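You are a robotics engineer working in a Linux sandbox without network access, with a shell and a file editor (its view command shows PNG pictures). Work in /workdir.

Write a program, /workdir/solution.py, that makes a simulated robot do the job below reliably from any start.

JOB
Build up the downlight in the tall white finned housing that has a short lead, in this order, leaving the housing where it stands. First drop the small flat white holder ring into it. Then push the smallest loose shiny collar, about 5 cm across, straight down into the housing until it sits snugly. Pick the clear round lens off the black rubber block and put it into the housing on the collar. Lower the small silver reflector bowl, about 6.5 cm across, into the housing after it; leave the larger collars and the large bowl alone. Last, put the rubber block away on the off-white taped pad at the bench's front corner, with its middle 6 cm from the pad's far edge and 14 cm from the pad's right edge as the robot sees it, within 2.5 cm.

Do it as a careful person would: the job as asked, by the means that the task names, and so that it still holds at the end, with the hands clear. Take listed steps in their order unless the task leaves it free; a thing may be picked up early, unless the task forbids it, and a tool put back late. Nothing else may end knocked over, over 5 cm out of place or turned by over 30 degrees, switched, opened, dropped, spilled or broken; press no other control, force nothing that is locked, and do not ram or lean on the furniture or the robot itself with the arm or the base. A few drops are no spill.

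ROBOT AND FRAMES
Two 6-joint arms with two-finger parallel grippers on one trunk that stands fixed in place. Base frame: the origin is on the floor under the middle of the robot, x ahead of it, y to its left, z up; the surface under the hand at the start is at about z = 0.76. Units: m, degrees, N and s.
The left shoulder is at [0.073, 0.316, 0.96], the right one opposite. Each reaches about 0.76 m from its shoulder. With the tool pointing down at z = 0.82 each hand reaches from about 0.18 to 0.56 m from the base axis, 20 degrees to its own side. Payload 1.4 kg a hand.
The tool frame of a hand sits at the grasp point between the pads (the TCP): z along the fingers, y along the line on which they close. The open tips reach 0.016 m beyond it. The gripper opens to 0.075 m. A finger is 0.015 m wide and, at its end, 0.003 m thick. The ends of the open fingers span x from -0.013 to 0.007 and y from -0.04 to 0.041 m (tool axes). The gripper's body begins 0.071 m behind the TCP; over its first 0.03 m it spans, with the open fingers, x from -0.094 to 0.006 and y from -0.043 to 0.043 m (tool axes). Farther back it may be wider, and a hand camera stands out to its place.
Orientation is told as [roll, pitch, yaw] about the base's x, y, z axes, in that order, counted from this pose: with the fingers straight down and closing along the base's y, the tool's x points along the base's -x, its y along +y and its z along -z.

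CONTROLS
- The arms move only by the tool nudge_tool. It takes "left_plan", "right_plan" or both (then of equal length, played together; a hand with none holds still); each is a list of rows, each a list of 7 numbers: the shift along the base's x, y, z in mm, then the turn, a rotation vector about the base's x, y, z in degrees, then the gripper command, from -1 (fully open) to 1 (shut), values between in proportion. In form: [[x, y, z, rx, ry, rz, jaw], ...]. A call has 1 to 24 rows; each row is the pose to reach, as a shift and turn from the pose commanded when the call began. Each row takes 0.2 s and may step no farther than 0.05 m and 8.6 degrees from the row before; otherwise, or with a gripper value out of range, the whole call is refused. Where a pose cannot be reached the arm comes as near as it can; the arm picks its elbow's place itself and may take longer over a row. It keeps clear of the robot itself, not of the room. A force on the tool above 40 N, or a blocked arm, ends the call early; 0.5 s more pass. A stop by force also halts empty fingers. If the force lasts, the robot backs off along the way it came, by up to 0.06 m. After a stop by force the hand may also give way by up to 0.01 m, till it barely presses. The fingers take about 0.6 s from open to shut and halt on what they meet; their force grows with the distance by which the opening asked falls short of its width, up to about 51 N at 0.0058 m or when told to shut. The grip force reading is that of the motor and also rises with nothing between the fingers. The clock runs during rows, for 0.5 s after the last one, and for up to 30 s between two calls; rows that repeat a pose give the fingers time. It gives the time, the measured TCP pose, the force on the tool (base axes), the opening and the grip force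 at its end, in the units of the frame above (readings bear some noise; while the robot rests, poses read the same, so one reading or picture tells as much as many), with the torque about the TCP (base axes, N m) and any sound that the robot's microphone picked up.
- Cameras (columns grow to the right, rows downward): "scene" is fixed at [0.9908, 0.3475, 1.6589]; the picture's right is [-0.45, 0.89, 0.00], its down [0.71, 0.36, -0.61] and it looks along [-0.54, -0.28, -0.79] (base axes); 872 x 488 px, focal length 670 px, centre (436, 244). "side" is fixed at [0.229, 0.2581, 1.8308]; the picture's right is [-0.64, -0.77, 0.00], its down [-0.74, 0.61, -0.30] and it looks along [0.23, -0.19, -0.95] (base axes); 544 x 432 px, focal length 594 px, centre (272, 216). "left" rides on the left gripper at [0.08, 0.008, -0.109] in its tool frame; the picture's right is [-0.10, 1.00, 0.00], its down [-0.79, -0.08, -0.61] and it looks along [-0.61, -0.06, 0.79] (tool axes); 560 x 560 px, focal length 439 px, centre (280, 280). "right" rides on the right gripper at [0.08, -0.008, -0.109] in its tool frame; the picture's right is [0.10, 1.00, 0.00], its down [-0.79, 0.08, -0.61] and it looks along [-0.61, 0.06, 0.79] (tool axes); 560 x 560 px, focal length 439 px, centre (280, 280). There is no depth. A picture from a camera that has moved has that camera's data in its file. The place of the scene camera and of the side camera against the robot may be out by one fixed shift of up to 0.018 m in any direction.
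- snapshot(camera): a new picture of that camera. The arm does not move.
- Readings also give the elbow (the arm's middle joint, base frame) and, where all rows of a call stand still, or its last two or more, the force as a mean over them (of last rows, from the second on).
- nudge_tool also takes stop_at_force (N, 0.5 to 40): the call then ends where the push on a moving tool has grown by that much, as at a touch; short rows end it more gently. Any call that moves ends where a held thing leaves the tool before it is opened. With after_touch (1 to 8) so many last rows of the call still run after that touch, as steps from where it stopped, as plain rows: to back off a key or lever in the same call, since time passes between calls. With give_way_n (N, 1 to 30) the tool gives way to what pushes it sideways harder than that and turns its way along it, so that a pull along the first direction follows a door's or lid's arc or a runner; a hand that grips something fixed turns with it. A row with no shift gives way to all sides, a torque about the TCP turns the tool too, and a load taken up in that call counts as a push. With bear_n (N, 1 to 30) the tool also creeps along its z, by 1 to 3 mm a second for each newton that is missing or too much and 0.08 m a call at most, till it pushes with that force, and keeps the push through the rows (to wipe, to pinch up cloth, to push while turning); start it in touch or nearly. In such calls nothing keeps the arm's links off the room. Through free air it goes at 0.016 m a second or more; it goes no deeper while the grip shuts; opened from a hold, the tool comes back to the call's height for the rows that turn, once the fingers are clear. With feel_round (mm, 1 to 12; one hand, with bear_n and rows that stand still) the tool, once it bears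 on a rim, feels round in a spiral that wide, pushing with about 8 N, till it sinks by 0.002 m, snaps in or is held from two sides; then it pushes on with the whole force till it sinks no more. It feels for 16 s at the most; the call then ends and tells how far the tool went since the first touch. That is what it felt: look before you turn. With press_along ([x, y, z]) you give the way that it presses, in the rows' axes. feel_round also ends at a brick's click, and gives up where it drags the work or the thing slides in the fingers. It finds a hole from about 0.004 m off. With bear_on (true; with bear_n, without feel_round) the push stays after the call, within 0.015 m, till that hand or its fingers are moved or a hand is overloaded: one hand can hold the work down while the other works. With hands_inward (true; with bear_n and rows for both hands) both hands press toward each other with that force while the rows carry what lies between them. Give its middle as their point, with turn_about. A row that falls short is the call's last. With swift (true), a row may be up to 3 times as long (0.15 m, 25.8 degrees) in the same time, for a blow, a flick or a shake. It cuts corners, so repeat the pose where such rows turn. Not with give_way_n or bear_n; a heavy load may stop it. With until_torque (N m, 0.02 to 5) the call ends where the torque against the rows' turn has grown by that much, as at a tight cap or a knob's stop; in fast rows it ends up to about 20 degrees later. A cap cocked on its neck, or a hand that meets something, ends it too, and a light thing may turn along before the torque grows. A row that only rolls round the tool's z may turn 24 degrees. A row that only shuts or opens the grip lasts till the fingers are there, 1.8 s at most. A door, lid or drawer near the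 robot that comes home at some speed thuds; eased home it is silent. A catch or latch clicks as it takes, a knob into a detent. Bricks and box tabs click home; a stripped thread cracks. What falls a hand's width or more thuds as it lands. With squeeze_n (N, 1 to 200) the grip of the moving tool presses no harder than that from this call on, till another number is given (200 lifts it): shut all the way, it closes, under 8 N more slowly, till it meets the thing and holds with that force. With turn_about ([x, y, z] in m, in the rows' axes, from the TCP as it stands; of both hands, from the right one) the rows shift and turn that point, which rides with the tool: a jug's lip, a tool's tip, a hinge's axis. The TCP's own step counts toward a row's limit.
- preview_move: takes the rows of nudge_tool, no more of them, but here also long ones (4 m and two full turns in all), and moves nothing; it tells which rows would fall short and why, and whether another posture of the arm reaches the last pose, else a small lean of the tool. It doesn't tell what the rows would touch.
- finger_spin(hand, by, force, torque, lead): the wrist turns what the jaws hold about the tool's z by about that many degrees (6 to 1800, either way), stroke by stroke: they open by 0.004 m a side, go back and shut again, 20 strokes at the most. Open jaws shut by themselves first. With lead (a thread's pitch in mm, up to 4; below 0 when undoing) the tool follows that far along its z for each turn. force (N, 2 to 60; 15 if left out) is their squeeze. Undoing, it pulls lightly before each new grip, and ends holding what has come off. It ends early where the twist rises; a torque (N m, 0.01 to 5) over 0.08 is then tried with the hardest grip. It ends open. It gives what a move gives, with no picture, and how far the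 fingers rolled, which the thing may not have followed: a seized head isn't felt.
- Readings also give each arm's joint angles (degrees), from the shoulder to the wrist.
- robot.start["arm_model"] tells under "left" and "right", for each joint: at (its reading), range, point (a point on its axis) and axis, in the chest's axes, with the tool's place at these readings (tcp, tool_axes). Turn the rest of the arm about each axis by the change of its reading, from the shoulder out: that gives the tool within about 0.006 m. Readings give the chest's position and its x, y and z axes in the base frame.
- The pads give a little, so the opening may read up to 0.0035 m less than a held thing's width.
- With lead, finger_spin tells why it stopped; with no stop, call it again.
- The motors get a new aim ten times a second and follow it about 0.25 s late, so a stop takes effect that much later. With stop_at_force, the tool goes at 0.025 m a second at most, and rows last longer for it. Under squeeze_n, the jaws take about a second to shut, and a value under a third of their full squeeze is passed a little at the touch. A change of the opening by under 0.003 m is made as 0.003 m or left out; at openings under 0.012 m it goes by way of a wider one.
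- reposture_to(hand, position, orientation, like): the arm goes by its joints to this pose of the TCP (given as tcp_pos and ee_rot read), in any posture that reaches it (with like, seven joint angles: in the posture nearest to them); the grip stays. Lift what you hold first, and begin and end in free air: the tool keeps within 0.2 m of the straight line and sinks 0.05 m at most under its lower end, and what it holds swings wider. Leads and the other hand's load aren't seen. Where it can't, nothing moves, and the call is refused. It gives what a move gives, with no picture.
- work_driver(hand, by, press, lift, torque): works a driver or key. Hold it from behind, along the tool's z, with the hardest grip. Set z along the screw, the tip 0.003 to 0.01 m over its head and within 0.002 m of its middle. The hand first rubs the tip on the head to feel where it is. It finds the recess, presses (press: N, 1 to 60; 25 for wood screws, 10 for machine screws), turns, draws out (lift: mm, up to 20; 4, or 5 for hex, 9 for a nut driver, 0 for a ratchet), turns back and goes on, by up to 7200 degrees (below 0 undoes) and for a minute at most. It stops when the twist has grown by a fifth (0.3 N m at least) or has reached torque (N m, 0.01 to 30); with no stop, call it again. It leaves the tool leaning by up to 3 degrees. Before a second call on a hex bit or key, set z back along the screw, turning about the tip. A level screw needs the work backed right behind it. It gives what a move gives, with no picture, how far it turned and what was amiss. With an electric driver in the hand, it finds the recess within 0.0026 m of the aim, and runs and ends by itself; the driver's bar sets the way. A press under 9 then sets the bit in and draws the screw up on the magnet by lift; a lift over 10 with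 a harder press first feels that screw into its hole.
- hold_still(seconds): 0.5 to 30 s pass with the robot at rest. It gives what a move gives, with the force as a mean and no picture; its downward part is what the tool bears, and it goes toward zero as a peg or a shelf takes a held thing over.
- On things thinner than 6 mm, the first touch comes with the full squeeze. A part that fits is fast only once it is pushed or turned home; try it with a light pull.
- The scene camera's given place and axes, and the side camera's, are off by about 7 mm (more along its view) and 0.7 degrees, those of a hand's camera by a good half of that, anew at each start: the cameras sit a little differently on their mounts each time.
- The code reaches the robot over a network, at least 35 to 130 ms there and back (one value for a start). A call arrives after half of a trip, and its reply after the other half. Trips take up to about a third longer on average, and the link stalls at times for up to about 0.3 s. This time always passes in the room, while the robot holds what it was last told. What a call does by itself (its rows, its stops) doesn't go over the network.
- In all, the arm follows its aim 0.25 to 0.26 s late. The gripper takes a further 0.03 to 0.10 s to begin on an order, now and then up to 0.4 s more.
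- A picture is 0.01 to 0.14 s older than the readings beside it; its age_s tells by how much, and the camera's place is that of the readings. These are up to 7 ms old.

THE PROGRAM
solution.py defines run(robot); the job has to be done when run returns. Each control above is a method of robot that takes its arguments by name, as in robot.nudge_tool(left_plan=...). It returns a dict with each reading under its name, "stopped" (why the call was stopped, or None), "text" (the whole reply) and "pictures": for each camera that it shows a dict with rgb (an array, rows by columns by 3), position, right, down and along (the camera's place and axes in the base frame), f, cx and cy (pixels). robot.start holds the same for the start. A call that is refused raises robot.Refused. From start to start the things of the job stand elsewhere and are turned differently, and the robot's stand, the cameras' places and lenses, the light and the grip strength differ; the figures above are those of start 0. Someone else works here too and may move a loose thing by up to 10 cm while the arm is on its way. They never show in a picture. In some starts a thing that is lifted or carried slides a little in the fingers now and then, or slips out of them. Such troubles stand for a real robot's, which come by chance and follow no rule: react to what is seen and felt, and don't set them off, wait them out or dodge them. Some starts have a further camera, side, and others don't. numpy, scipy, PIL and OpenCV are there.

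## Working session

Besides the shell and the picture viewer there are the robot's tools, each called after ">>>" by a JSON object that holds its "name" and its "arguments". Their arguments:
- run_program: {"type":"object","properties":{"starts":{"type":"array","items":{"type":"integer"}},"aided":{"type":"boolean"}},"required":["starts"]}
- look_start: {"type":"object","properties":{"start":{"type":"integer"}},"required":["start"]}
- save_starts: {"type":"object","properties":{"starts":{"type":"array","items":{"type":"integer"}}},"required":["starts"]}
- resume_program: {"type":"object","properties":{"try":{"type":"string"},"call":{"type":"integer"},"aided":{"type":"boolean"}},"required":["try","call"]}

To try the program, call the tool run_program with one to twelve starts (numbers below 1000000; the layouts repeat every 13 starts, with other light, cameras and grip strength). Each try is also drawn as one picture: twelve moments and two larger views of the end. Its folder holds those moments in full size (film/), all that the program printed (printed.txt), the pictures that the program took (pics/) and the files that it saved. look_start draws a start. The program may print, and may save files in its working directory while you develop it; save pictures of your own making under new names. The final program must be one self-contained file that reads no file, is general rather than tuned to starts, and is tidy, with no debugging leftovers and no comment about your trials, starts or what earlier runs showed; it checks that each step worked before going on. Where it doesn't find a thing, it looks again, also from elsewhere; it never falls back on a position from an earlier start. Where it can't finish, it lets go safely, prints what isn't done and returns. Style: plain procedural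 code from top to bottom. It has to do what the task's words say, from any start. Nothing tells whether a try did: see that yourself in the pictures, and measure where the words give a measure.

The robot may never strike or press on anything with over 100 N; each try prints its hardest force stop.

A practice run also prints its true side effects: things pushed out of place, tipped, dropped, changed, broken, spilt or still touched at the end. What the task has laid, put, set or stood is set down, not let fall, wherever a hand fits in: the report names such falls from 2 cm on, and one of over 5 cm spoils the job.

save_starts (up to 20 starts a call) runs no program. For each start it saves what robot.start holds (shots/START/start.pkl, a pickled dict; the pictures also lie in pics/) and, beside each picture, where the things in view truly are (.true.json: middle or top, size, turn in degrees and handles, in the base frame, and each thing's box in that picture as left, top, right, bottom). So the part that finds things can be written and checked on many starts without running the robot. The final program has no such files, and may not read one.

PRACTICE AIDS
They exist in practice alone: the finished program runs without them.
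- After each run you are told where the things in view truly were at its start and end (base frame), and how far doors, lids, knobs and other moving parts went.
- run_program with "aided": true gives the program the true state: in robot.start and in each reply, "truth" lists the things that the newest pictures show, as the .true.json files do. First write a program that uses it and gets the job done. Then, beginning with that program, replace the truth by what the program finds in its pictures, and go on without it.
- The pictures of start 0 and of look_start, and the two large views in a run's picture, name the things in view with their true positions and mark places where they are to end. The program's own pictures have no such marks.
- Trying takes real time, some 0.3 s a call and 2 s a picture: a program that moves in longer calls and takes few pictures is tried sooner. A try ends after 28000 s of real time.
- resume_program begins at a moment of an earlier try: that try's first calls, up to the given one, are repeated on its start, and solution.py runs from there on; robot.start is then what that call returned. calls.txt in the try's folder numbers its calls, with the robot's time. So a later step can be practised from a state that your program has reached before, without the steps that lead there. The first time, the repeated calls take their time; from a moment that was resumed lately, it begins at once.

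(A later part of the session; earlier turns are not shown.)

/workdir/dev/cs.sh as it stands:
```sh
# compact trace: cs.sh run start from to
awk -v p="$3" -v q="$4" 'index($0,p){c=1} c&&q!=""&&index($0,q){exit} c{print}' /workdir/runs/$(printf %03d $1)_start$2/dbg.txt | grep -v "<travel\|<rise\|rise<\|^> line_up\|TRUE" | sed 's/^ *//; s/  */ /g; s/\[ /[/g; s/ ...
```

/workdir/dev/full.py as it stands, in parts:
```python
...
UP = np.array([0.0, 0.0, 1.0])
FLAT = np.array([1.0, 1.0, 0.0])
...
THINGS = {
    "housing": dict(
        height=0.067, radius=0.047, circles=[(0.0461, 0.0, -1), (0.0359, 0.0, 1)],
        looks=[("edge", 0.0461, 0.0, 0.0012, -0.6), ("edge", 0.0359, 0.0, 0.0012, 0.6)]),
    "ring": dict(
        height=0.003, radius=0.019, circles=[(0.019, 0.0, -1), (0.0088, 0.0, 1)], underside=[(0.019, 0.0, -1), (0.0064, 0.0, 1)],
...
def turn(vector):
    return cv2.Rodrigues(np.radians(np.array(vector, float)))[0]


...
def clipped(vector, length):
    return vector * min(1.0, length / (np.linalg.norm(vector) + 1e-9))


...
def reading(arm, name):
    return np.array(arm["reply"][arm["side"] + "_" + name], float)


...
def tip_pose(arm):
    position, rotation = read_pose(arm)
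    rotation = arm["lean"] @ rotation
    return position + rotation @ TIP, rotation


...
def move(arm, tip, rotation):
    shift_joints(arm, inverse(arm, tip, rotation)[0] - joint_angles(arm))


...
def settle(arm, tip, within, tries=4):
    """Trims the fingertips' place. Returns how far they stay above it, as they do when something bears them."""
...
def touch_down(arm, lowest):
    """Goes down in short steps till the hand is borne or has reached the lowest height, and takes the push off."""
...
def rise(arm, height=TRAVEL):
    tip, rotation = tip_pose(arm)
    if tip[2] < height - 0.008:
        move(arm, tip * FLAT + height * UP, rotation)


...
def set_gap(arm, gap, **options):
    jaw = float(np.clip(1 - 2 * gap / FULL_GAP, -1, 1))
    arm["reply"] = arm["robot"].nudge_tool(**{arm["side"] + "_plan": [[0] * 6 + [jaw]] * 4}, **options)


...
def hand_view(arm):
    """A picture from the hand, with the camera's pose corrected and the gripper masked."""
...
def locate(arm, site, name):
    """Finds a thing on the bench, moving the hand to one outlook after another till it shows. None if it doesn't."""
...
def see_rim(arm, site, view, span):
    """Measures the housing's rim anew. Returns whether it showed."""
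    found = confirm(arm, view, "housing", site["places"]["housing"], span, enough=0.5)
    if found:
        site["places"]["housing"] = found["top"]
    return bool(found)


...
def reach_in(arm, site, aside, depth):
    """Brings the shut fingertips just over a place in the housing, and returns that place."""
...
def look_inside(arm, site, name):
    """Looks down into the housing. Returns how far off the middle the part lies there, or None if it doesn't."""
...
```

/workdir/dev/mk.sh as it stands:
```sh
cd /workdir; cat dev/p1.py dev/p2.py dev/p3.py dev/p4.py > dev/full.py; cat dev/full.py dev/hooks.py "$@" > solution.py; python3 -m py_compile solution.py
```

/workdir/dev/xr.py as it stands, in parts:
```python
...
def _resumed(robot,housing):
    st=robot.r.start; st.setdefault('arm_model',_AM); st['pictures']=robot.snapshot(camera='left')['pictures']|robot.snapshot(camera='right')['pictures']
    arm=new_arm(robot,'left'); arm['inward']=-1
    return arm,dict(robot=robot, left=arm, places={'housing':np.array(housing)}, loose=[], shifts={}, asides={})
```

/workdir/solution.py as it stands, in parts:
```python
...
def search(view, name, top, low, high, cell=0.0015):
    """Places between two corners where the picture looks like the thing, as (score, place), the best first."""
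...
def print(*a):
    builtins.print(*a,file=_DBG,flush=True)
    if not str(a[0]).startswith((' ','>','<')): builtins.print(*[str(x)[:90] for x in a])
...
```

```bash
cd /workdir; cat dev/x19.py; echo ------; cat dev/x21.py | head -40; echo -----; cat dev/xr.py | head -30; grep -n "lean\|mount" dev/hooks.py
```

```text
def _run(robot):
    arm,site=_resumed(robot,HOUSING); P=builtins.print; _R['entry']=1
    site.update(hands={n:['left'] for n in THINGS},loose=['housing','reflector'],shifts={'scene':np.zeros(3)},aside=np.zeros(3))
    set_gap(arm,0.075); locate(arm,site,'housing'); k=0
    while k<N:
        try:
            found=locate(arm,site,'reflector')
            take(arm,site,'reflector',found,max(least_tilt(arm,site['places']['housing']),least_tilt(arm,found['top'])))
            while k<N:
                outward = turn([0, 0, bearing(arm, site["places"]["housing"])+SW[k%len(SW)]])[:, 0]
                line_up(arm,site,.0025*outward,.0015,DIP); k+=1
                aside=.0025*outward; rim=site['places']['housing']
                for _ in range(3):
                    if waist(arm)[2] > rim[2] + 0.0075:
                        trim(arm, rim + 0.0065 * UP + aside - waist(arm))
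                trim(arm, (rim - 0.004 * outward - waist(arm)) * FLAT)
                for _ in range(2):
                    if waist(arm)[2] > rim[2] - 0.007:
                        trim(arm, (rim[2] - 0.011 - waist(arm)[2]) * UP)
                P(SW[(k-1)%len(SW)],waist(arm)[2] < rim[2] - 0.007,end='; ')
                up(arm,outward)
        except RuntimeError as t: P(t); let_go(arm)

def up(arm,outward): trim(arm,.012*UP+.002*outward); trim(arm,.012*UP)
------

def _off():
    T=_R['T']; t,h=T.get('holder ring'),T['downlight housing']
    return None if not t else ((np.array(t['centre'])-h['centre'])[:2]*1e3).round(),(np.array(h['centre'][:2])*1e3).round()
def _run(robot):
    left, right = new_arm(robot, "left"), new_arm(robot, "right"); arm=left; P=builtins.print
    left["inward"], right["inward"] = -1, 1
    site = dict(robot=robot, left=left, right=right, places={}, aside=np.zeros(3),loose=["housing", "ring", "reflector", "lens", "collar"],
                hands={name: ["left"] for name in THINGS},shifts={camera: np.zeros(3) for camera in ("scene", "side") if camera in robot.start["pictures"]})
    if tip_pose(right)[0][1] > -0.25: rest(right, joint_angles(right)[0])
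    register(site,locate(left, site, "housing")['top'])
    k0=int(abs(reading(left,'tcp_pos')).sum()*1e4)
    for _ in range(4):
        try:
            found=locate(arm,site,'ring')
            take(arm,site,'ring',found,max(least_tilt(arm,site['places']['housing']),least_tilt(arm,found['top'])))
            line_up(arm,site,-.012*turn([0,0,bearing(arm,site['places']['housing'])])[:,0],.002); release(arm,.045); break
        except RuntimeError as t: P(t); let_go(arm)
    rise(arm)
    for k in range(4):
        try:
            for j in range(3):
                a=look_inside(arm,site,'ring'); P(_off()[0],'' if a is not None else 'unseen',end='>')
                if a is None or np.linalg.norm(a)<.007 or j==2: break
                centre_ring(arm,site,a)
            P(' H',_off()[1])
            if k==3 or a is None: break
            rim=site['places']['housing']; d=turn([0,0,bearing(arm,rim)+(90,0,-110)[k]])[:,0]
            top=reach_in(arm,site,a,.049); touch_down(arm,top[2]-.008)
            tip,rot=tip_pose(arm); goal=rim+.019*d
            for s in (.5,1):
                t=tip+s*(goal-tip)*FLAT; pivot=rim*FLAT+(tip[2]+.05)*UP
                move(arm,t+.0005*UP,turn(turn_onto(tip-pivot,t-pivot))@rot)
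            relax(arm); rise(arm,rim[2]+.015)
        except RuntimeError as t: P(t); let_go(arm)
-----

_AM={'left': {'at': [-38.9, 4.63, 0.0, 90.97, 84.01, 90.65, -38.81], 'range': [[-148.0, 173.0], [-88.0, 118.0], [0.0, 0.0], [2.0, 175.0], [-88.0, 88.0], [2.0, 178.0], [-118.0, 118.0]], 'point': [[0.06, 0.3, -0.0409], [0.0756, 0.3125, 0.0], [0.0756, 0.3125, 0.0], [0.0922, 0.3259, 0.2631], [0.2865, 0.4827, 0.2989], [0.3176, 0.5079, 0.2252], [0.2868, 0.4835, 0.1896]], 'axis': [[0.0, 0.0, -1.0], [-0.628, 0.7782, 0.0], [0.0, 0.0, 0.0], [-0.628, 0.7782, 0.0], [-0.628, 0.7782, 0.0], [0.7782, 0.628, 0.0068], [0.0018, -0.0131, 0.9999]], 'slides': [False, False, False, False, False, False, False], 'tcp': [0.2426, 0.4852, 0.0587], 'tool_axes': [[-1.0, -0.0017, 0.0018], [-0.0017, 0.9999, 0.0131], [-0.0018, 0.0131, -0.9999]]}, 'right': {'at': [39.89, 8.59, 0.0, 86.34, 84.86, 89.7, 39.71], 'range': [[-148.0, 173.0], [-88.0, 118.0], [0.0, 0.0], [2.0, 175.0], [-88.0, 88.0], [2.0, 178.0], [-118.0, 118.0]], 'point': [[0.06, -0.3, -0.0409], [0.0753, -0.2872, 0.0], [0.0753, -0.2872, 0.0], [0.1056, -0.2619, 0.261], [0.2968, -0.102, 0.2997], [0.3274, -0.0765, 0.2259], [0.2971, -0.1016, 0.1905]], 'axis': [[0.0, 0.0, 1.0], [-0.6413, 0.7673, 0.0], [0.0, 0.0, 0.0], [-0.6413, 0.7673, 0.0], [-0.6413, 0.7673, 0.0], [-0.7673, -0.6413, -0.0037], [-0.0006, 0.0064, -1.0]], 'slides': [False, False, False, False, False, False, False], 'tcp': [0.253, -0.1009, 0.0595], 'tool_axes': [[-1.0, -0.0031, 0.0005], [-0.0031, 1.0, 0.0064], [-0.0006, 0.0064, -1.0]]}}

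def _resumed(robot,housing):
    st=robot.r.start; st.setdefault('arm_model',_AM); st['pictures']=robot.snapshot(camera='left')['pictures']|robot.snapshot(camera='right')['pictures']
    arm=new_arm(robot,'left'); arm['inward']=-1
    return arm,dict(robot=robot, left=arm, places={'housing':np.array(housing)}, loose=[], shifts={}, asides={})
55:for _f in ('press_collar','look_inside','touch_down','calibrate_mount'): _wrap(_f,_tip)
```

```bash
cd /workdir; cat > dev/x22.py <<'E'

def _off():
    T=_R['T']; h=T['downlight housing']; o=[]
    for n in ('holder ring','reflector collar'):
        t=T.get(n); o.append(None if not t else '%s t%s'%(((np.array(t['centre'])-h['centre'])[:2]*1e3).round(),t.get('tilt')))
    return o
def by_hole(arm,site,aside):
    top=reach_in(arm,site,aside,THINGS['collar']['seat'])
    settle(arm,top-.002*UP,.0015,tries=3)
    tip,rot=tip_pose(arm); d=site['aside']-aside
    move(arm,tip+d+clipped(d*10,.002),rot)
    rise(arm, site["places"]["housing"][2] + 0.015)
def lifted(arm,site,aside):
    P=builtins.print
    top=reach_in(arm,site,aside,THINGS['collar']['seat'])
    touch_down(arm,top[2]-.002)
    P('in',((tip_pose(arm)[0]-top)*1e3).round(1),end=' ')
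    set_gap(arm,.014); P('gap',reading(arm,'finger_gap'),end=' ')
    tip,rot=tip_pose(arm)
    move(arm,tip+.007*UP,rot)
    see_rim(arm,site,hand_view(arm),.008); P(_off(),end=' ')
    goal=(site['places']['housing']+site['aside'])*FLAT+(tip[2]+.005)*UP
    settle(arm,goal,.001)
    set_gap(arm,0.0)
    rise(arm, site["places"]["housing"][2] + 0.015)
def _run(robot):
    arm,site=_resumed(robot,HOUSING); P=builtins.print; _R['part']='collar'
    site.update(hands={n:['left'] for n in THINGS},loose=['housing'],shifts={'scene':np.zeros(3)},aside=np.zeros(3))
    set_gap(arm,0.075); locate(arm,site,'housing')
    for k in range(4):
        a=look_inside(arm,site,'collar'); P(_off(),'seen',None if a is None else (a*1e3).round(1))
        if a is None or np.linalg.norm(a)<.004 or k==3: break
        FIX(arm,site,a)
HOUSING=[.547,.088,.827]
E
echo "FIX=by_hole" > /tmp/f.py; sh dev/mk.sh dev/xr.py dev/x22.py /tmp/f.py
```

```text
(no output)
```

>>> {"name": "resume_program", "arguments": {"try": "runs/069_start1002", "call": 77, "aided": true}}

```text
start 1002: the program ran to its end; ended at 98 s after 30 calls; force stops 0; side effects: none; picture: runs/073_start1002/film.png
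truly, at the start (base frame, m): holder ring middle [0.569, 0.35, 0.762], turned 107.0 degrees; downlight housing middle [0.547, 0.088, 0.794], turned -76.0 degrees; reflector collar middle [0.36, 0.04, 0.774], turned -90.0 degrees; first housing mouth top [0.547, 0.088, 0.775], turned -68.0 degrees; lens middle [0.34, 0.14, 0.785], turned -90.0 degrees; reflector middle [0.38, 0.24, 0.776], turned -90.0 degrees; rubber block middle [0.34, 0.14, 0.772], turned -90.0 degrees; taped work pad top [0.334, -0.182, 0.762], turned -90.0 degrees; right torque collar middle [0.325, -0.305, 0.971], turned to 60.0 degrees (shut 0.0, open 200.0); electric screwdriver middle [0.326, -0.305, 1.085], turned -60.0 degrees; right driver bit middle [0.324, -0.305, 0.917], turned to -0.0 degrees (shut 0.0, open 360.0); right start lever middle [0.338, -0.326, 1.057], turned to -0.0 degrees (shut 0.0, open 4.0); tissue paper middle [0.264, -0.215, 0.762], its own corners [[0.224, -0.196, 0.762], [0.245, -0.255, 0.762], [0.303, -0.233, 0.762], [0.282, -0.175, 0.762]], 100% lying open; tissue paper middle [0.31, 0.356, 0.762], its own corners [[0.301, 0.353, 0.764], [0.306, 0.347, 0.76], [0.319, 0.358, 0.76], [0.313, 0.365, 0.76]], 100% lying open; small downlight housing middle [0.491, -0.169, 0.783], turned -90.0 degrees; large reflector collar middle [0.368, 0.702, 0.78], turned -22.0 degrees
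truly, at the end (base frame, m): holder ring middle [0.55, 0.087, 0.778], turned 75.0 degrees; downlight housing middle [0.547, 0.088, 0.794], turned -76.0 degrees; reflector collar middle [0.544, 0.09, 0.792], turned -72.0 degrees; first housing mouth top [0.547, 0.088, 0.775], turned -68.0 degrees; lens middle [0.34, 0.14, 0.785], turned -90.0 degrees; reflector middle [0.38, 0.24, 0.776], turned -90.0 degrees; rubber block middle [0.34, 0.14, 0.772], turned -90.0 degrees; taped work pad top [0.334, -0.182, 0.762], turned -90.0 degrees; electric screwdriver middle [0.326, -0.305, 1.085], turned -60.0 degrees; downlight lead middle [0.498, 0.078, 0.764]; right start lever middle [0.338, -0.326, 1.057], turned to -0.0 degrees (shut 0.0, open 4.0); lead connector middle [0.46, 0.086, 0.763], turned -106.0 degrees; right torque collar middle [0.325, -0.305, 0.971], turned to 60.0 degrees (shut 0.0, open 200.0); screw bag middle [0.622, -0.061, 0.784]; right driver bit middle [0.324, -0.305, 0.917], turned to -0.0 degrees (shut 0.0, open 360.0); small downlight housing middle [0.491, -0.169, 0.783], turned -90.0 degrees
truly, parts that move: right torque collar turns from 0 (shut) to 200 (open) degrees: 60 at the start, 60 to 60 on the way, 60 at the end; right driver bit turns from 0 (shut) to 360 (open) degrees: -0 at the start, -0 to -0 on the way, -0 at the end; right start lever turns from 0 (shut) to 4 (open) degrees: -0 at the start, -0 to -0 on the way, -0 at the end
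['[0. 0.] t0', '[-5.  3.] t4'] seen [-4.8  3.3  0. ]
['[ 3. -1.] t0', '[-3.  2.] t4'] seen [-2.6  2.5  0. ]
calls 30 pics 9 real 34 s cpu 1
```

```bash
cd /workdir; echo "FIX=lifted" > /tmp/f.py; sh dev/mk.sh dev/xr.py dev/x22.py /tmp/f.py
```

```text
(no output)
```

>>> {"name": "resume_program", "arguments": {"try": "runs/069_start1002", "call": 77, "aided": true}}

```text
start 1002: the program ran to its end; ended at 154 s after 93 calls; force stops 0; side effects: none; picture: runs/074_start1002/film.png
truly, at the start (base frame, m): holder ring middle [0.569, 0.35, 0.762], turned 107.0 degrees; downlight housing middle [0.547, 0.088, 0.794], turned -76.0 degrees; reflector collar middle [0.36, 0.04, 0.774], turned -90.0 degrees; first housing mouth top [0.547, 0.088, 0.775], turned -68.0 degrees; lens middle [0.34, 0.14, 0.785], turned -90.0 degrees; reflector middle [0.38, 0.24, 0.776], turned -90.0 degrees; rubber block middle [0.34, 0.14, 0.772], turned -90.0 degrees; taped work pad top [0.334, -0.182, 0.762], turned -90.0 degrees; right torque collar middle [0.325, -0.305, 0.971], turned to 60.0 degrees (shut 0.0, open 200.0); electric screwdriver middle [0.326, -0.305, 1.085], turned -60.0 degrees; right driver bit middle [0.324, -0.305, 0.917], turned to -0.0 degrees (shut 0.0, open 360.0); right start lever middle [0.338, -0.326, 1.057], turned to -0.0 degrees (shut 0.0, open 4.0); tissue paper middle [0.264, -0.215, 0.762], its own corners [[0.224, -0.196, 0.762], [0.245, -0.255, 0.762], [0.303, -0.233, 0.762], [0.282, -0.175, 0.762]], 100% lying open; tissue paper middle [0.31, 0.356, 0.762], its own corners [[0.301, 0.353, 0.764], [0.306, 0.347, 0.76], [0.319, 0.358, 0.76], [0.313, 0.365, 0.76]], 100% lying open; small downlight housing middle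 [0.491, -0.169, 0.783], turned -90.0 degrees; large reflector collar middle [0.368, 0.702, 0.78], turned -22.0 degrees
truly, at the end (base frame, m): holder ring middle [0.549, 0.084, 0.778], turned 73.0 degrees; downlight housing middle [0.547, 0.088, 0.794], turned -76.0 degrees; reflector collar middle [0.543, 0.088, 0.792], turned -74.0 degrees; first housing mouth top [0.547, 0.088, 0.775], turned -68.0 degrees; lens middle [0.34, 0.14, 0.785], turned -90.0 degrees; reflector middle [0.38, 0.24, 0.776], turned -90.0 degrees; rubber block middle [0.34, 0.14, 0.772], turned -90.0 degrees; taped work pad top [0.334, -0.182, 0.762], turned -90.0 degrees; electric screwdriver middle [0.326, -0.305, 1.085], turned -60.0 degrees; downlight lead middle [0.498, 0.078, 0.764]; lead connector middle [0.46, 0.086, 0.763], turned -106.0 degrees; right start lever middle [0.338, -0.326, 1.057], turned to -0.0 degrees (shut 0.0, open 4.0); right torque collar middle [0.325, -0.305, 0.971], turned to 60.0 degrees (shut 0.0, open 200.0); screw bag middle [0.622, -0.061, 0.784]; right driver bit middle [0.324, -0.305, 0.917], turned to -0.0 degrees (shut 0.0, open 360.0); small downlight housing middle [0.491, -0.169, 0.783], turned -90.0 degrees
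truly, parts that move: right torque collar turns from 0 (shut) to 200 (open) degrees: 60 at the start, 60 to 60 on the way, 60 at the end; right driver bit turns from 0 (shut) to 360 (open) degrees: -0 at the start, -0 to -0 on the way, -0 at the end; right start lever turns from 0 (shut) to 4 (open) degrees: -0 at the start, -0 to -0 on the way, -0 at the end
['[0. 0.] t0', '[-5.  3.] t4'] seen [-4.8  3.2  0. ]
in [ 1.2 -1.6  1.7] gap 0.0139 ['[ 1. -1.] t0', '[-5.  2.] t4'] ['[ 1. -1.] t0', '[-5.  2.] t4'] seen [-4.3  2.9  0. ]
in [ 2.2 -1.8  2.5] gap 0.0139 ['[ 1. -2.] t0', '[-5.  1.] t4'] ['[ 1. -2.] t0', '[-5.  1.] t4'] seen [-4.9  1.1 -0. ]
in [ 3.2 -0.7  2.8] gap 0.0139 ['[ 2. -4.] t0', '[-4.  0.] t4'] ['[ 2. -4.] t0', '[-4.  0.] t4'] seen [-3.8  0.2 -0. ]
calls 93 pics 18 real 97 s cpu 3
```

```bash
cd /workdir; W=140 sh dev/cs.sh 74 1002 "look_inside collar" "" | head -50
```

```text
[2] look_inside collar [544.1 88.9 807.5] d [-4.8 3.2 0.5] tilt [0.4 0.3] q 0.56
[3] look_inside ring [543. 94.4 785.2] d [-6.2 8.9 3.3] tilt [1. 0.5] q 0.32
< tip [589.2 88.1 916.8] gap 74.80000000000001 [-4.8 3.2 0. ]
. 12 gap>0.0 tip [589.9 88.3 912.7] 0.0/0 col-H [-5 3] bot 775 t4
. 13 travel<reach_in tip [568.9 87.1 893. ] 0.0/0 col-H [-5 3] bot 775 t4
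[4] rim [546. 87.9 829.4] d [1.2 1.4 1. ] tilt [-0. -0.2] q 0.95
. 17 move<reach_in tip [539.6 91.6 811.2] 0.0/0 col-H [-5 3] bot 775 t4
. 18 trim<settle tip [539.4 91.7 811. ] 0.0/0 col-H [-5 3] bot 775 t4
. 19 trim<settle tip [541. 91. 812.8] 0.0/0 col-H [-5 3] bot 775 t4
[5] rim [546.3 88. 830.5] d [0.5 0.1 1.2] tilt [-0. -0.3] q 0.85
. 21 trim<settle tip [543.1 91. 811.2] 0.0/0 col-H [-5 3] bot 775 t4
. 22 trim<settle tip [541.4 91.1 809.8] 0.0/0 col-H [-5 3] bot 775 t4
> touch_down [np.float64(0.8044935860682884)] t=91.5 call=22
. 23 trim<touch_down tip [542.1 90.5 808.6] 0.0/0 col-H [-5 3] bot 775 t4
. 24 trim<touch_down tip [542.1 90.3 807.5] 0.0/0 col-H [-5 3] bot 775 t4
. 25 trim<touch_down tip [542.1 90.4 807.4] 0.0/0 col-H [-5 3] bot 775 t4
. 26 trim<touch_down tip [542.1 90.3 807.3] 0.0/0 col-H [-5 3] bot 775 t4
. 27 touch_down<g tip [542.7 89.6 808.2] 0.0/0 col-H [-5 2] bot 775 t4
< tip [542.7 89.6 808.2] gap 0.0 None
. 28 gap>14.0 tip [543.1 89.5 808.2] 13.9/0 col-H [-5 2] bot 775 t4
. 29 move<lifted tip [541. 90.4 813.1] 13.9/0 col-H [-5 2] bot 775 t4
[6] rim [545.8 86.5 830.6] d [-0.5 -1.6 0.1] tilt [-0.1 -0. ] q 0.86
. 31 trim<settle tip [546.7 86. 818. ] 13.9/0 col-H [-5 2] bot 775 t4
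. 32 trim<settle tip [547. 86.1 815.4] 13.9/0 col-H [-5 2] bot 775 t4
. 33 trim<settle tip [544.9 86.7 811.4] 13.9/0 col-H [-5 2] bot 775 t4
. 34 trim<settle tip [545.7 85.3 811.9] 13.9/0 col-H [-5 2] bot 775 t4
. 35 gap>0.0 tip [545.4 85.5 810.9] 0.0/9 col-H [-5 2] bot 775 t4
> look_inside ['collar'] t=104.2 call=36
. 38 travel<look_at tip [566.6 89.5 896.1] 0.0/8 col-H [-5 2] bot 775 t4
[7] look_inside housing [548. 86. 831.9] d [2.2 -0.5 1.4] tilt [-0.4 -0.1] q 0.95
[8] look_inside collar [543.8 88.8 809.9] d [-4.3 3. 2. ] tilt [-1.9 0.7] q 0.65
[9] look_inside ring [544.1 94.1 786.7] d [-4. 8.5 3.8] tilt [1.4 -0.4] q 0.39
< tip [586.4 89.6 920.4] gap 0.0 [-4.3 2.9 0. ]
. 41 gap>0.0 tip [586.8 89.4 921.2] 0.0/8 col-H [-5 2] bot 775 t4
. 42 travel<reach_in tip [566.7 88. 899.7] 0.0/8 col-H [-5 2] bot 775 t4
[10] rim [545. 85.7 829.4] d [-0.8 -0.7 -1.2] tilt [0.2 0.2] q 0.94
. 46 move<reach_in tip [541.5 89.9 813. ] 0.0/8 col-H [-5 2] bot 775 t4
. 47 trim<settle tip [540.4 87.6 813.1] 0.0/9 col-H [-5 2] bot 775 t4
[11] rim [545.4 86.5 829.8] d [0.3 0.9 0.4] tilt [-0.2 -0. ] q 0.89
. 49 trim<settle tip [541.7 89.8 810.9] 0.0/8 col-H [-5 2] bot 775 t4
. 50 trim<settle tip [541.3 88.7 809.8] 0.0/8 col-H [-5 2] bot 775 t4
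> touch_down [np.float64(0.803823012953859)] t=115.7 call=50
. 51 trim<touch_down tip [541.7 88.6 809.1] 0.0/8 col-H [-5 2] bot 775 t4
. 52 trim<touch_down tip [541.8 88.8 807.6] 0.0/8 col-H [-5 2] bot 775 t4
. 53 trim<touch_down tip [541.9 88.9 807.5] 0.0/9 col-H [-5 2] bot 775 t4
. 54 trim<touch_down tip [542.7 88.5 807.5] 0.0/9 col-H [-4 2] bot 775 t4
. 55 touch_down<g tip [543.3 87.7 808.3] 0.0/8 col-H [-4 2] bot 775 t4
< tip [543.3 87.7 808.3] gap 0.0 None
. 56 gap>14.0 tip [543.4 87.8 808.3] 13.9/0 col-H [-5 1] bot 775 t4
. 57 move<lifted tip [543.1 87.7 816.8] 13.9/0 col-H [-5 1] bot 775 t4
```

```bash
cd /workdir; cat >> dev/x22.py <<'E'
def pinched(arm,site,aside):
    P=builtins.print
    top=reach_in(arm,site,aside,THINGS['collar']['seat'])
    set_gap(arm,.038)
    tip,rot=tip_pose(arm)
    move(arm,top-DEEP*UP,rot); settle(arm,top-DEEP*UP,.0015,tries=3)
    P('in',((tip_pose(arm)[0]-top)*1e3).round(1),end=' ')
    set_gap(arm,0,squeeze_n=SQ); P('gap',reading(arm,'finger_gap'),end=' ')
    tip,rot=tip_pose(arm)
    move(arm,tip+.008*UP,rot)
    see_rim(arm,site,hand_view(arm),.008); P('gap',reading(arm,'finger_gap'),_off(),end=' ')
    goal=(site['places']['housing']+site['aside'])*FLAT+(tip[2]+.006)*UP
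    settle(arm,goal,.001)
    set_gap(arm,0.038)
    rise(arm, site["places"]["housing"][2] + 0.015)
E
echo "FIX=pinched; DEEP=.005; SQ=15" > /tmp/f.py; sh dev/mk.sh dev/xr.py dev/x22.py /tmp/f.py
```

```text
(no output)
```

>>> {"name": "resume_program", "arguments": {"try": "runs/069_start1002", "call": 77, "aided": true}}

```text
start 1002: the program ran to its end; ended at 131 s after 58 calls; force stops 0; side effects: none; picture: runs/075_start1002/film.png
truly, at the start (base frame, m): holder ring middle [0.569, 0.35, 0.762], turned 107.0 degrees; downlight housing middle [0.547, 0.088, 0.794], turned -76.0 degrees; reflector collar middle [0.36, 0.04, 0.774], turned -90.0 degrees; first housing mouth top [0.547, 0.088, 0.775], turned -68.0 degrees; lens middle [0.34, 0.14, 0.785], turned -90.0 degrees; reflector middle [0.38, 0.24, 0.776], turned -90.0 degrees; rubber block middle [0.34, 0.14, 0.772], turned -90.0 degrees; taped work pad top [0.334, -0.182, 0.762], turned -90.0 degrees; right torque collar middle [0.325, -0.305, 0.971], turned to 60.0 degrees (shut 0.0, open 200.0); electric screwdriver middle [0.326, -0.305, 1.085], turned -60.0 degrees; right driver bit middle [0.324, -0.305, 0.917], turned to -0.0 degrees (shut 0.0, open 360.0); right start lever middle [0.338, -0.326, 1.057], turned to -0.0 degrees (shut 0.0, open 4.0); tissue paper middle [0.264, -0.215, 0.762], its own corners [[0.224, -0.196, 0.762], [0.245, -0.255, 0.762], [0.303, -0.233, 0.762], [0.282, -0.175, 0.762]], 100% lying open; tissue paper middle [0.31, 0.356, 0.762], its own corners [[0.301, 0.353, 0.764], [0.306, 0.347, 0.76], [0.319, 0.358, 0.76], [0.313, 0.365, 0.76]], 100% lying open; small downlight housing middle [0.491, -0.169, 0.783], turned -90.0 degrees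; large reflector collar middle [0.368, 0.702, 0.78], turned -22.0 degrees
truly, at the end (base frame, m): holder ring middle [0.559, 0.08, 0.778], turned 71.0 degrees; downlight housing middle [0.547, 0.088, 0.794], turned -76.0 degrees; reflector collar middle [0.552, 0.084, 0.792], turned -76.0 degrees; first housing mouth top [0.547, 0.088, 0.775], turned -68.0 degrees; lens middle [0.34, 0.14, 0.785], turned -90.0 degrees; reflector middle [0.38, 0.24, 0.776], turned -90.0 degrees; rubber block middle [0.34, 0.14, 0.772], turned -90.0 degrees; taped work pad top [0.334, -0.182, 0.762], turned -90.0 degrees; electric screwdriver middle [0.326, -0.305, 1.085], turned -60.0 degrees; downlight lead middle [0.498, 0.078, 0.764]; lead connector middle [0.46, 0.086, 0.763], turned -106.0 degrees; right start lever middle [0.338, -0.326, 1.057], turned to -0.0 degrees (shut 0.0, open 4.0); right torque collar middle [0.325, -0.305, 0.971], turned to 60.0 degrees (shut 0.0, open 200.0); screw bag middle [0.622, -0.061, 0.784]; right driver bit middle [0.324, -0.305, 0.917], turned to -0.0 degrees (shut 0.0, open 360.0); small downlight housing middle [0.491, -0.169, 0.783], turned -90.0 degrees
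truly, parts that move: right torque collar turns from 0 (shut) to 200 (open) degrees: 60 at the start, 60 to 60 on the way, 60 at the end; right driver bit turns from 0 (shut) to 360 (open) degrees: -0 at the start, -0 to -0 on the way, -0 at the end; right start lever turns from 0 (shut) to 4 (open) degrees: -0 at the start, -0 to -0 on the way, -0 at the end
['[0. 0.] t0', '[-5.  3.] t4'] seen [-4.7  3.3  0. ]
in [ 0.7 -1.2 -3.7] gap 0.0 gap 0.0 ['[13. -6.] t0', '[ 6. -2.] t4'] ['[13. -6.] t0', '[ 6. -2.] t4'] seen [ 5.6 -1.6  0. ]
in [ 1.3 -0.5 -3.7] gap 0.0 gap 0.0 ['[12. -8.] t0', '[ 5. -4.] t4'] ['[12. -8.] t0', '[ 5. -4.] t4'] seen [ 3.6 -1.7 -0. ]
calls 58 pics 14 real 54 s cpu 2
```

```bash
cd /workdir; W=140 sh dev/cs.sh 75 1002 "look_inside collar" "" | head -32
```

```text
[2] look_inside collar [544. 89.3 808.7] d [-4.7 3.3 1.7] tilt [-0.7 0.9] q 0.58
[3] look_inside ring [543.4 93.4 794.5] d [-5.4 7.6 12.5] tilt [1.1 0.3] q 0.41
< tip [590.7 88. 917.5] gap 74.80000000000001 [-4.7 3.3 0. ]
. 12 gap>0.0 tip [590.5 88. 911.2] 0.0/0 col-H [-5 3] bot 775 t4
. 13 travel<reach_in tip [568.6 86.6 893.3] 0.0/0 col-H [-5 3] bot 775 t4
[4] rim [546.2 87.7 829.1] d [0.7 1.9 -0.5] tilt [0.1 -0.1] q 0.95
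. 17 move<reach_in tip [540.7 90.1 811.3] 0.0/0 col-H [-5 3] bot 775 t4
[5] rim [546.4 87.5 830.4] d [0.3 -0.1 1.3] tilt [-0.1 -0.2] q 0.88
. 19 gap>38.0 tip [539.4 89.1 810.3] 38.1/0 col-H [-5 3] bot 775 t4
. 20 move<pinched tip [542.4 89.6 802.6] 38.1/0 col-H [-5 3] bot 775 t4
STOPPED nudge_tool stopped in row 4 (left hand): the held thing left the tool; the commanded pose is now the measured one 
. 21 gap>0.0 tip [542.9 90.1 805.6] 0.0/18 col-H [6 -2] bot 775 t4
. 22 move<pinched tip [541.5 90.4 812.9] 0.0/19 col-H [6 -2] bot 775 t4
[6] rim [546.4 87.6 830.4] d [-0. 0.1 0.1] tilt [-0. 0.] q 0.90
. 24 trim<settle tip [546.7 88.8 814.4] 0.0/18 col-H [6 -2] bot 775 t4
. 25 trim<settle tip [548.8 87.2 812.5] 0.0/19 col-H [6 -2] bot 775 t4
. 26 trim<settle tip [546.4 87.4 810.8] 0.0/19 col-H [6 -2] bot 775 t4
. 27 gap>38.0 tip [545.3 87.5 809.1] 38.1/0 col-H [6 -2] bot 775 t4
> look_inside ['collar'] t=100.5 call=28
. 30 travel<look_at tip [566.9 88.9 898.6] 38.1/0 col-H [6 -2] bot 775 t4
[7] look_inside housing [548.3 86.4 832. ] d [1.9 -1.3 1.6] tilt [-0.4 -0.1] q 0.97
[8] look_inside collar [553.9 84.7 814.6] d [5.6 -1.5 6.6] tilt [-3.2 -3.3] q 0.55
[9] look_inside ring [555. 89.2 793.5] d [6.6 3.2 10.5] tilt [0.5 0.6] q 0.34
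< tip [588.4 90.3 918.2] gap 38.1 [5.6 -1.6 0. ]
. 33 gap>0.0 tip [587.7 90.9 923.1] 0.0/8 col-H [6 -2] bot 775 t4
. 34 travel<reach_in tip [568.5 89.1 899.4] 0.0/9 col-H [6 -2] bot 775 t4
[10] rim [545.1 86.4 828.5] d [-1.3 -1.2 -1.9] tilt [0.1 0.2] q 0.98
. 38 move<reach_in tip [549.8 85.9 811.2] 0.0/9 col-H [6 -2] bot 775 t4
. 39 trim<settle tip [550.2 83.7 810.3] 0.0/9 col-H [6 -2] bot 775 t4
. 40 trim<settle tip [551.2 85.6 811.9] 0.0/9 col-H [6 -2] bot 775 t4
[11] rim [545.6 85. 832.1] d [0.4 -1.3 3.5] tilt [-0.2 -0.4] q 0.93
. 42 trim<settle tip [550.2 83.3 812.7] 0.0/9 col-H [6 -2] bot 775 t4
```

```bash
cd /workdir; cat > dev/x23.py <<'E'

def _off():
    T=_R['T']; h=T['downlight housing']; t=T['reflector collar']
    return ((np.array(t['centre'])-h['centre'])[:2]*1e3).round()
def stroke(arm,site,aside,shift,down):
    top=reach_in(arm,site,aside,THINGS['collar']['seat'])
    touch_down(arm,top[2]-.006)
    tip,rot=tip_pose(arm)
    move(arm,tip+shift-down*UP,rot)
    rise(arm, site["places"]["housing"][2] + 0.015)
def _run(robot):
    arm,site=_resumed(robot,HOUSING); P=builtins.print; _R['part']='collar'
    site.update(hands={n:['left'] for n in THINGS},loose=['housing'],shifts={'scene':np.zeros(3)},aside=np.zeros(3))
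    set_gap(arm,0.075); locate(arm,site,'housing')
    a=look_inside(arm,site,'collar'); last=_off()
    for k in range(12):
        if a is None: P('unseen'); break
        goal=np.zeros(3) if np.linalg.norm(a)>.003 else .005*turn([0,0,k*110])[:,0]
        down=(.001,.003)[k//6]
        stroke(arm,site,a,goal-a,down); ask=(goal-a)[:2]*1e3
        a=look_inside(arm,site,'collar'); now=_off()
        P(down,'ask',ask.round(),'got',now-last,'at',now,'seen',None if a is None else (a[:2]*1e3).round()); last=now
HOUSING=[.547,.088,.827]
E
sh dev/mk.sh dev/xr.py dev/x23.py
```

```text
(no output)
```

>>> {"name": "resume_program", "arguments": {"try": "runs/069_start1002", "call": 77, "aided": true}}

```text
start 1002: the program ran to its end; ended at 263 s after 230 calls; force stops 0; side effects: none; picture: runs/076_start1002/film.png
truly, at the start (base frame, m): holder ring middle [0.569, 0.35, 0.762], turned 107.0 degrees; downlight housing middle [0.547, 0.088, 0.794], turned -76.0 degrees; reflector collar middle [0.36, 0.04, 0.774], turned -90.0 degrees; first housing mouth top [0.547, 0.088, 0.775], turned -68.0 degrees; lens middle [0.34, 0.14, 0.785], turned -90.0 degrees; reflector middle [0.38, 0.24, 0.776], turned -90.0 degrees; rubber block middle [0.34, 0.14, 0.772], turned -90.0 degrees; taped work pad top [0.334, -0.182, 0.762], turned -90.0 degrees; right torque collar middle [0.325, -0.305, 0.971], turned to 60.0 degrees (shut 0.0, open 200.0); electric screwdriver middle [0.326, -0.305, 1.085], turned -60.0 degrees; right driver bit middle [0.324, -0.305, 0.917], turned to -0.0 degrees (shut 0.0, open 360.0); right start lever middle [0.338, -0.326, 1.057], turned to -0.0 degrees (shut 0.0, open 4.0); tissue paper middle [0.264, -0.215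, 0.762], its own corners [[0.224, -0.196, 0.762], [0.245, -0.255, 0.762], [0.303, -0.233, 0.762], [0.282, -0.175, 0.762]], 100% lying open; tissue paper middle [0.31, 0.356, 0.762], its own corners [[0.301, 0.353, 0.764], [0.306, 0.347, 0.76], [0.319, 0.358, 0.76], [0.313, 0.365, 0.76]], 100% lying open; small downlight housing middle [0.491, -0.169, 0.783], turned -90.0 degrees; large reflector collar middle [0.368, 0.702, 0.78], turned -22.0 degrees
truly, at the end (base frame, m): holder ring middle [0.556, 0.083, 0.778], turned 75.0 degrees; downlight housing middle [0.547, 0.088, 0.794], turned -76.0 degrees; reflector collar middle [0.549, 0.086, 0.792], turned -73.0 degrees; first housing mouth top [0.547, 0.088, 0.775], turned -68.0 degrees; lens middle [0.34, 0.14, 0.785], turned -90.0 degrees; reflector middle [0.38, 0.24, 0.776], turned -90.0 degrees; rubber block middle [0.34, 0.14, 0.772], turned -90.0 degrees; taped work pad top [0.334, -0.182, 0.762], turned -90.0 degrees; electric screwdriver middle [0.326, -0.305, 1.085], turned -60.0 degrees; downlight lead middle [0.498, 0.078, 0.764]; lead connector middle [0.46, 0.086, 0.763], turned -106.0 degrees; right start lever middle [0.338, -0.326, 1.057], turned to -0.0 degrees (shut 0.0, open 4.0); right torque collar middle [0.325, -0.305, 0.971], turned to 60.0 degrees (shut 0.0, open 200.0); screw bag middle [0.622, -0.061, 0.784]; right driver bit middle [0.324, -0.305, 0.917], turned to -0.0 degrees (shut 0.0, open 360.0); small downlight housing middle [0.491, -0.169, 0.783], turned -90.0 degrees
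truly, parts that move: right torque collar turns from 0 (shut) to 200 (open) degrees: 60 at the start, 60 to 60 on the way, 60 at the end; right driver bit turns from 0 (shut) to 360 (open) degrees: -0 at the start, -0 to -0 on the way, -0 at the end; right start lever turns from 0 (shut) to 4 (open) degrees: -0 at the start, -0 to -0 on the way, -0 at the end
0.001 ask [ 5. -3.] got [ 3. -1.] at [-2.  2.] seen [-2.  2.]
0.001 ask [-0.  2.] got [0. 0.] at [-2.  2.] seen [-2.  2.]
0.001 ask [-2. -6.] got [ 1. -1.] at [-1.  1.] seen [-1.  2.]
0.001 ask [ 5. -4.] got [0. 0.] at [-1.  1.] seen [-0.  1.]
0.001 ask [1. 4.] got [0. 0.] at [-1.  1.] seen [-1.  2.]
0.001 ask [-4. -2.] got [ 0. -1.] at [-1.  0.] seen [-1.  1.]
0.003 ask [ 3. -6.] got [ 2. -1.] at [ 1. -1.] seen [2. 0.]
0.003 ask [1. 4.] got [0. 0.] at [ 1. -1.] seen [2. 0.]
0.003 ask [-6.  1.] got [0. 0.] at [ 1. -1.] seen [2. 0.]
0.003 ask [-2. -5.] got [1. 0.] at [ 2. -1.] seen [ 2. -0.]
0.003 ask [3. 2.] got [0. 0.] at [ 2. -1.] seen [ 2. -0.]
0.003 ask [-5.  4.] got [ 0. -1.] at [ 2. -2.] seen [ 3. -0.]
calls 230 pics 42 real 205 s cpu 7
```

```bash
cd /workdir; cp dev/final_v11.py solution.py; cat > dev/t36.py <<'E'
import glob,re,numpy as np
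R=[]
for d in sorted(glob.glob('/workdir/runs/0[4-7]*_start*/dbg.txt')):
    L=open(d).read().split('\n')
    def true(p):
        o=[]
        for l in L:
            m=re.search(r"TRUE \[\('%s', \[([^]]*)\], (\d+).*\('housing', \[([^]]*)\]"%p,l)
            if m: o.append((np.array(eval(m[1]))[:2]-np.array(eval(m[3]))[:2],int(m[2]),np.array(eval(m[3]))[:2]))
        return o
    r,c=true('ring'),true('collar')
    if len(r)<2 or len(c)!=2 or any('centre_ring' in l for l in L) or np.linalg.norm(r[-1][0])>.004: continue
    u=c[0][2]-[.073,.316]; u/=np.linalg.norm(u); M=np.array([u,[-u[1],u[0]]])
    R.append((int(d.split('/')[-2][:3]),*M@(c[0][0]-r[-1][0])*1e3,*M@(c[1][0]-r[-1][0])*1e3,c[1][1]))
R=np.array(R); np.set_printoptions(precision=1,suppress=True)
for lo in (40,53,63):
    S=R[R[:,0]>=lo]; print('runs from',lo,'n',len(S),'release out/lat, landing out/lat: mean',S[:,1:5].mean(0),'sd',S[:,1:5].std(0),'worst landings',np.sort(np.hypot(S[:,3],S[:,4]))[-4:],'tilted',(S[:,5]>2).sum())
E
python3 dev/t36.py
```

```text
runs from 40 n 64 release out/lat, landing out/lat: mean [-0.2  0.3  0.   0.6] sd [1.3 0.7 1.5 0.9] worst landings [3.2 3.2 3.2 4.1] tilted 1
runs from 53 n 41 release out/lat, landing out/lat: mean [-0.4  0.3 -0.   0.7] sd [1.  0.7 1.3 0.9] worst landings [2.2 2.8 3.  3.2] tilted 0
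runs from 63 n 23 release out/lat, landing out/lat: mean [-0.6  0.1 -0.2  0.5] sd [1.  0.7 1.2 0.9] worst landings [2.2 2.2 2.2 2.8] tilted 0
```

```bash
cd /workdir; cmp solution.py runs/069_start1002/solution.py && echo identical; grep -c "truth\|pickle\|open(" solution.py
```

```text
identical
0
```

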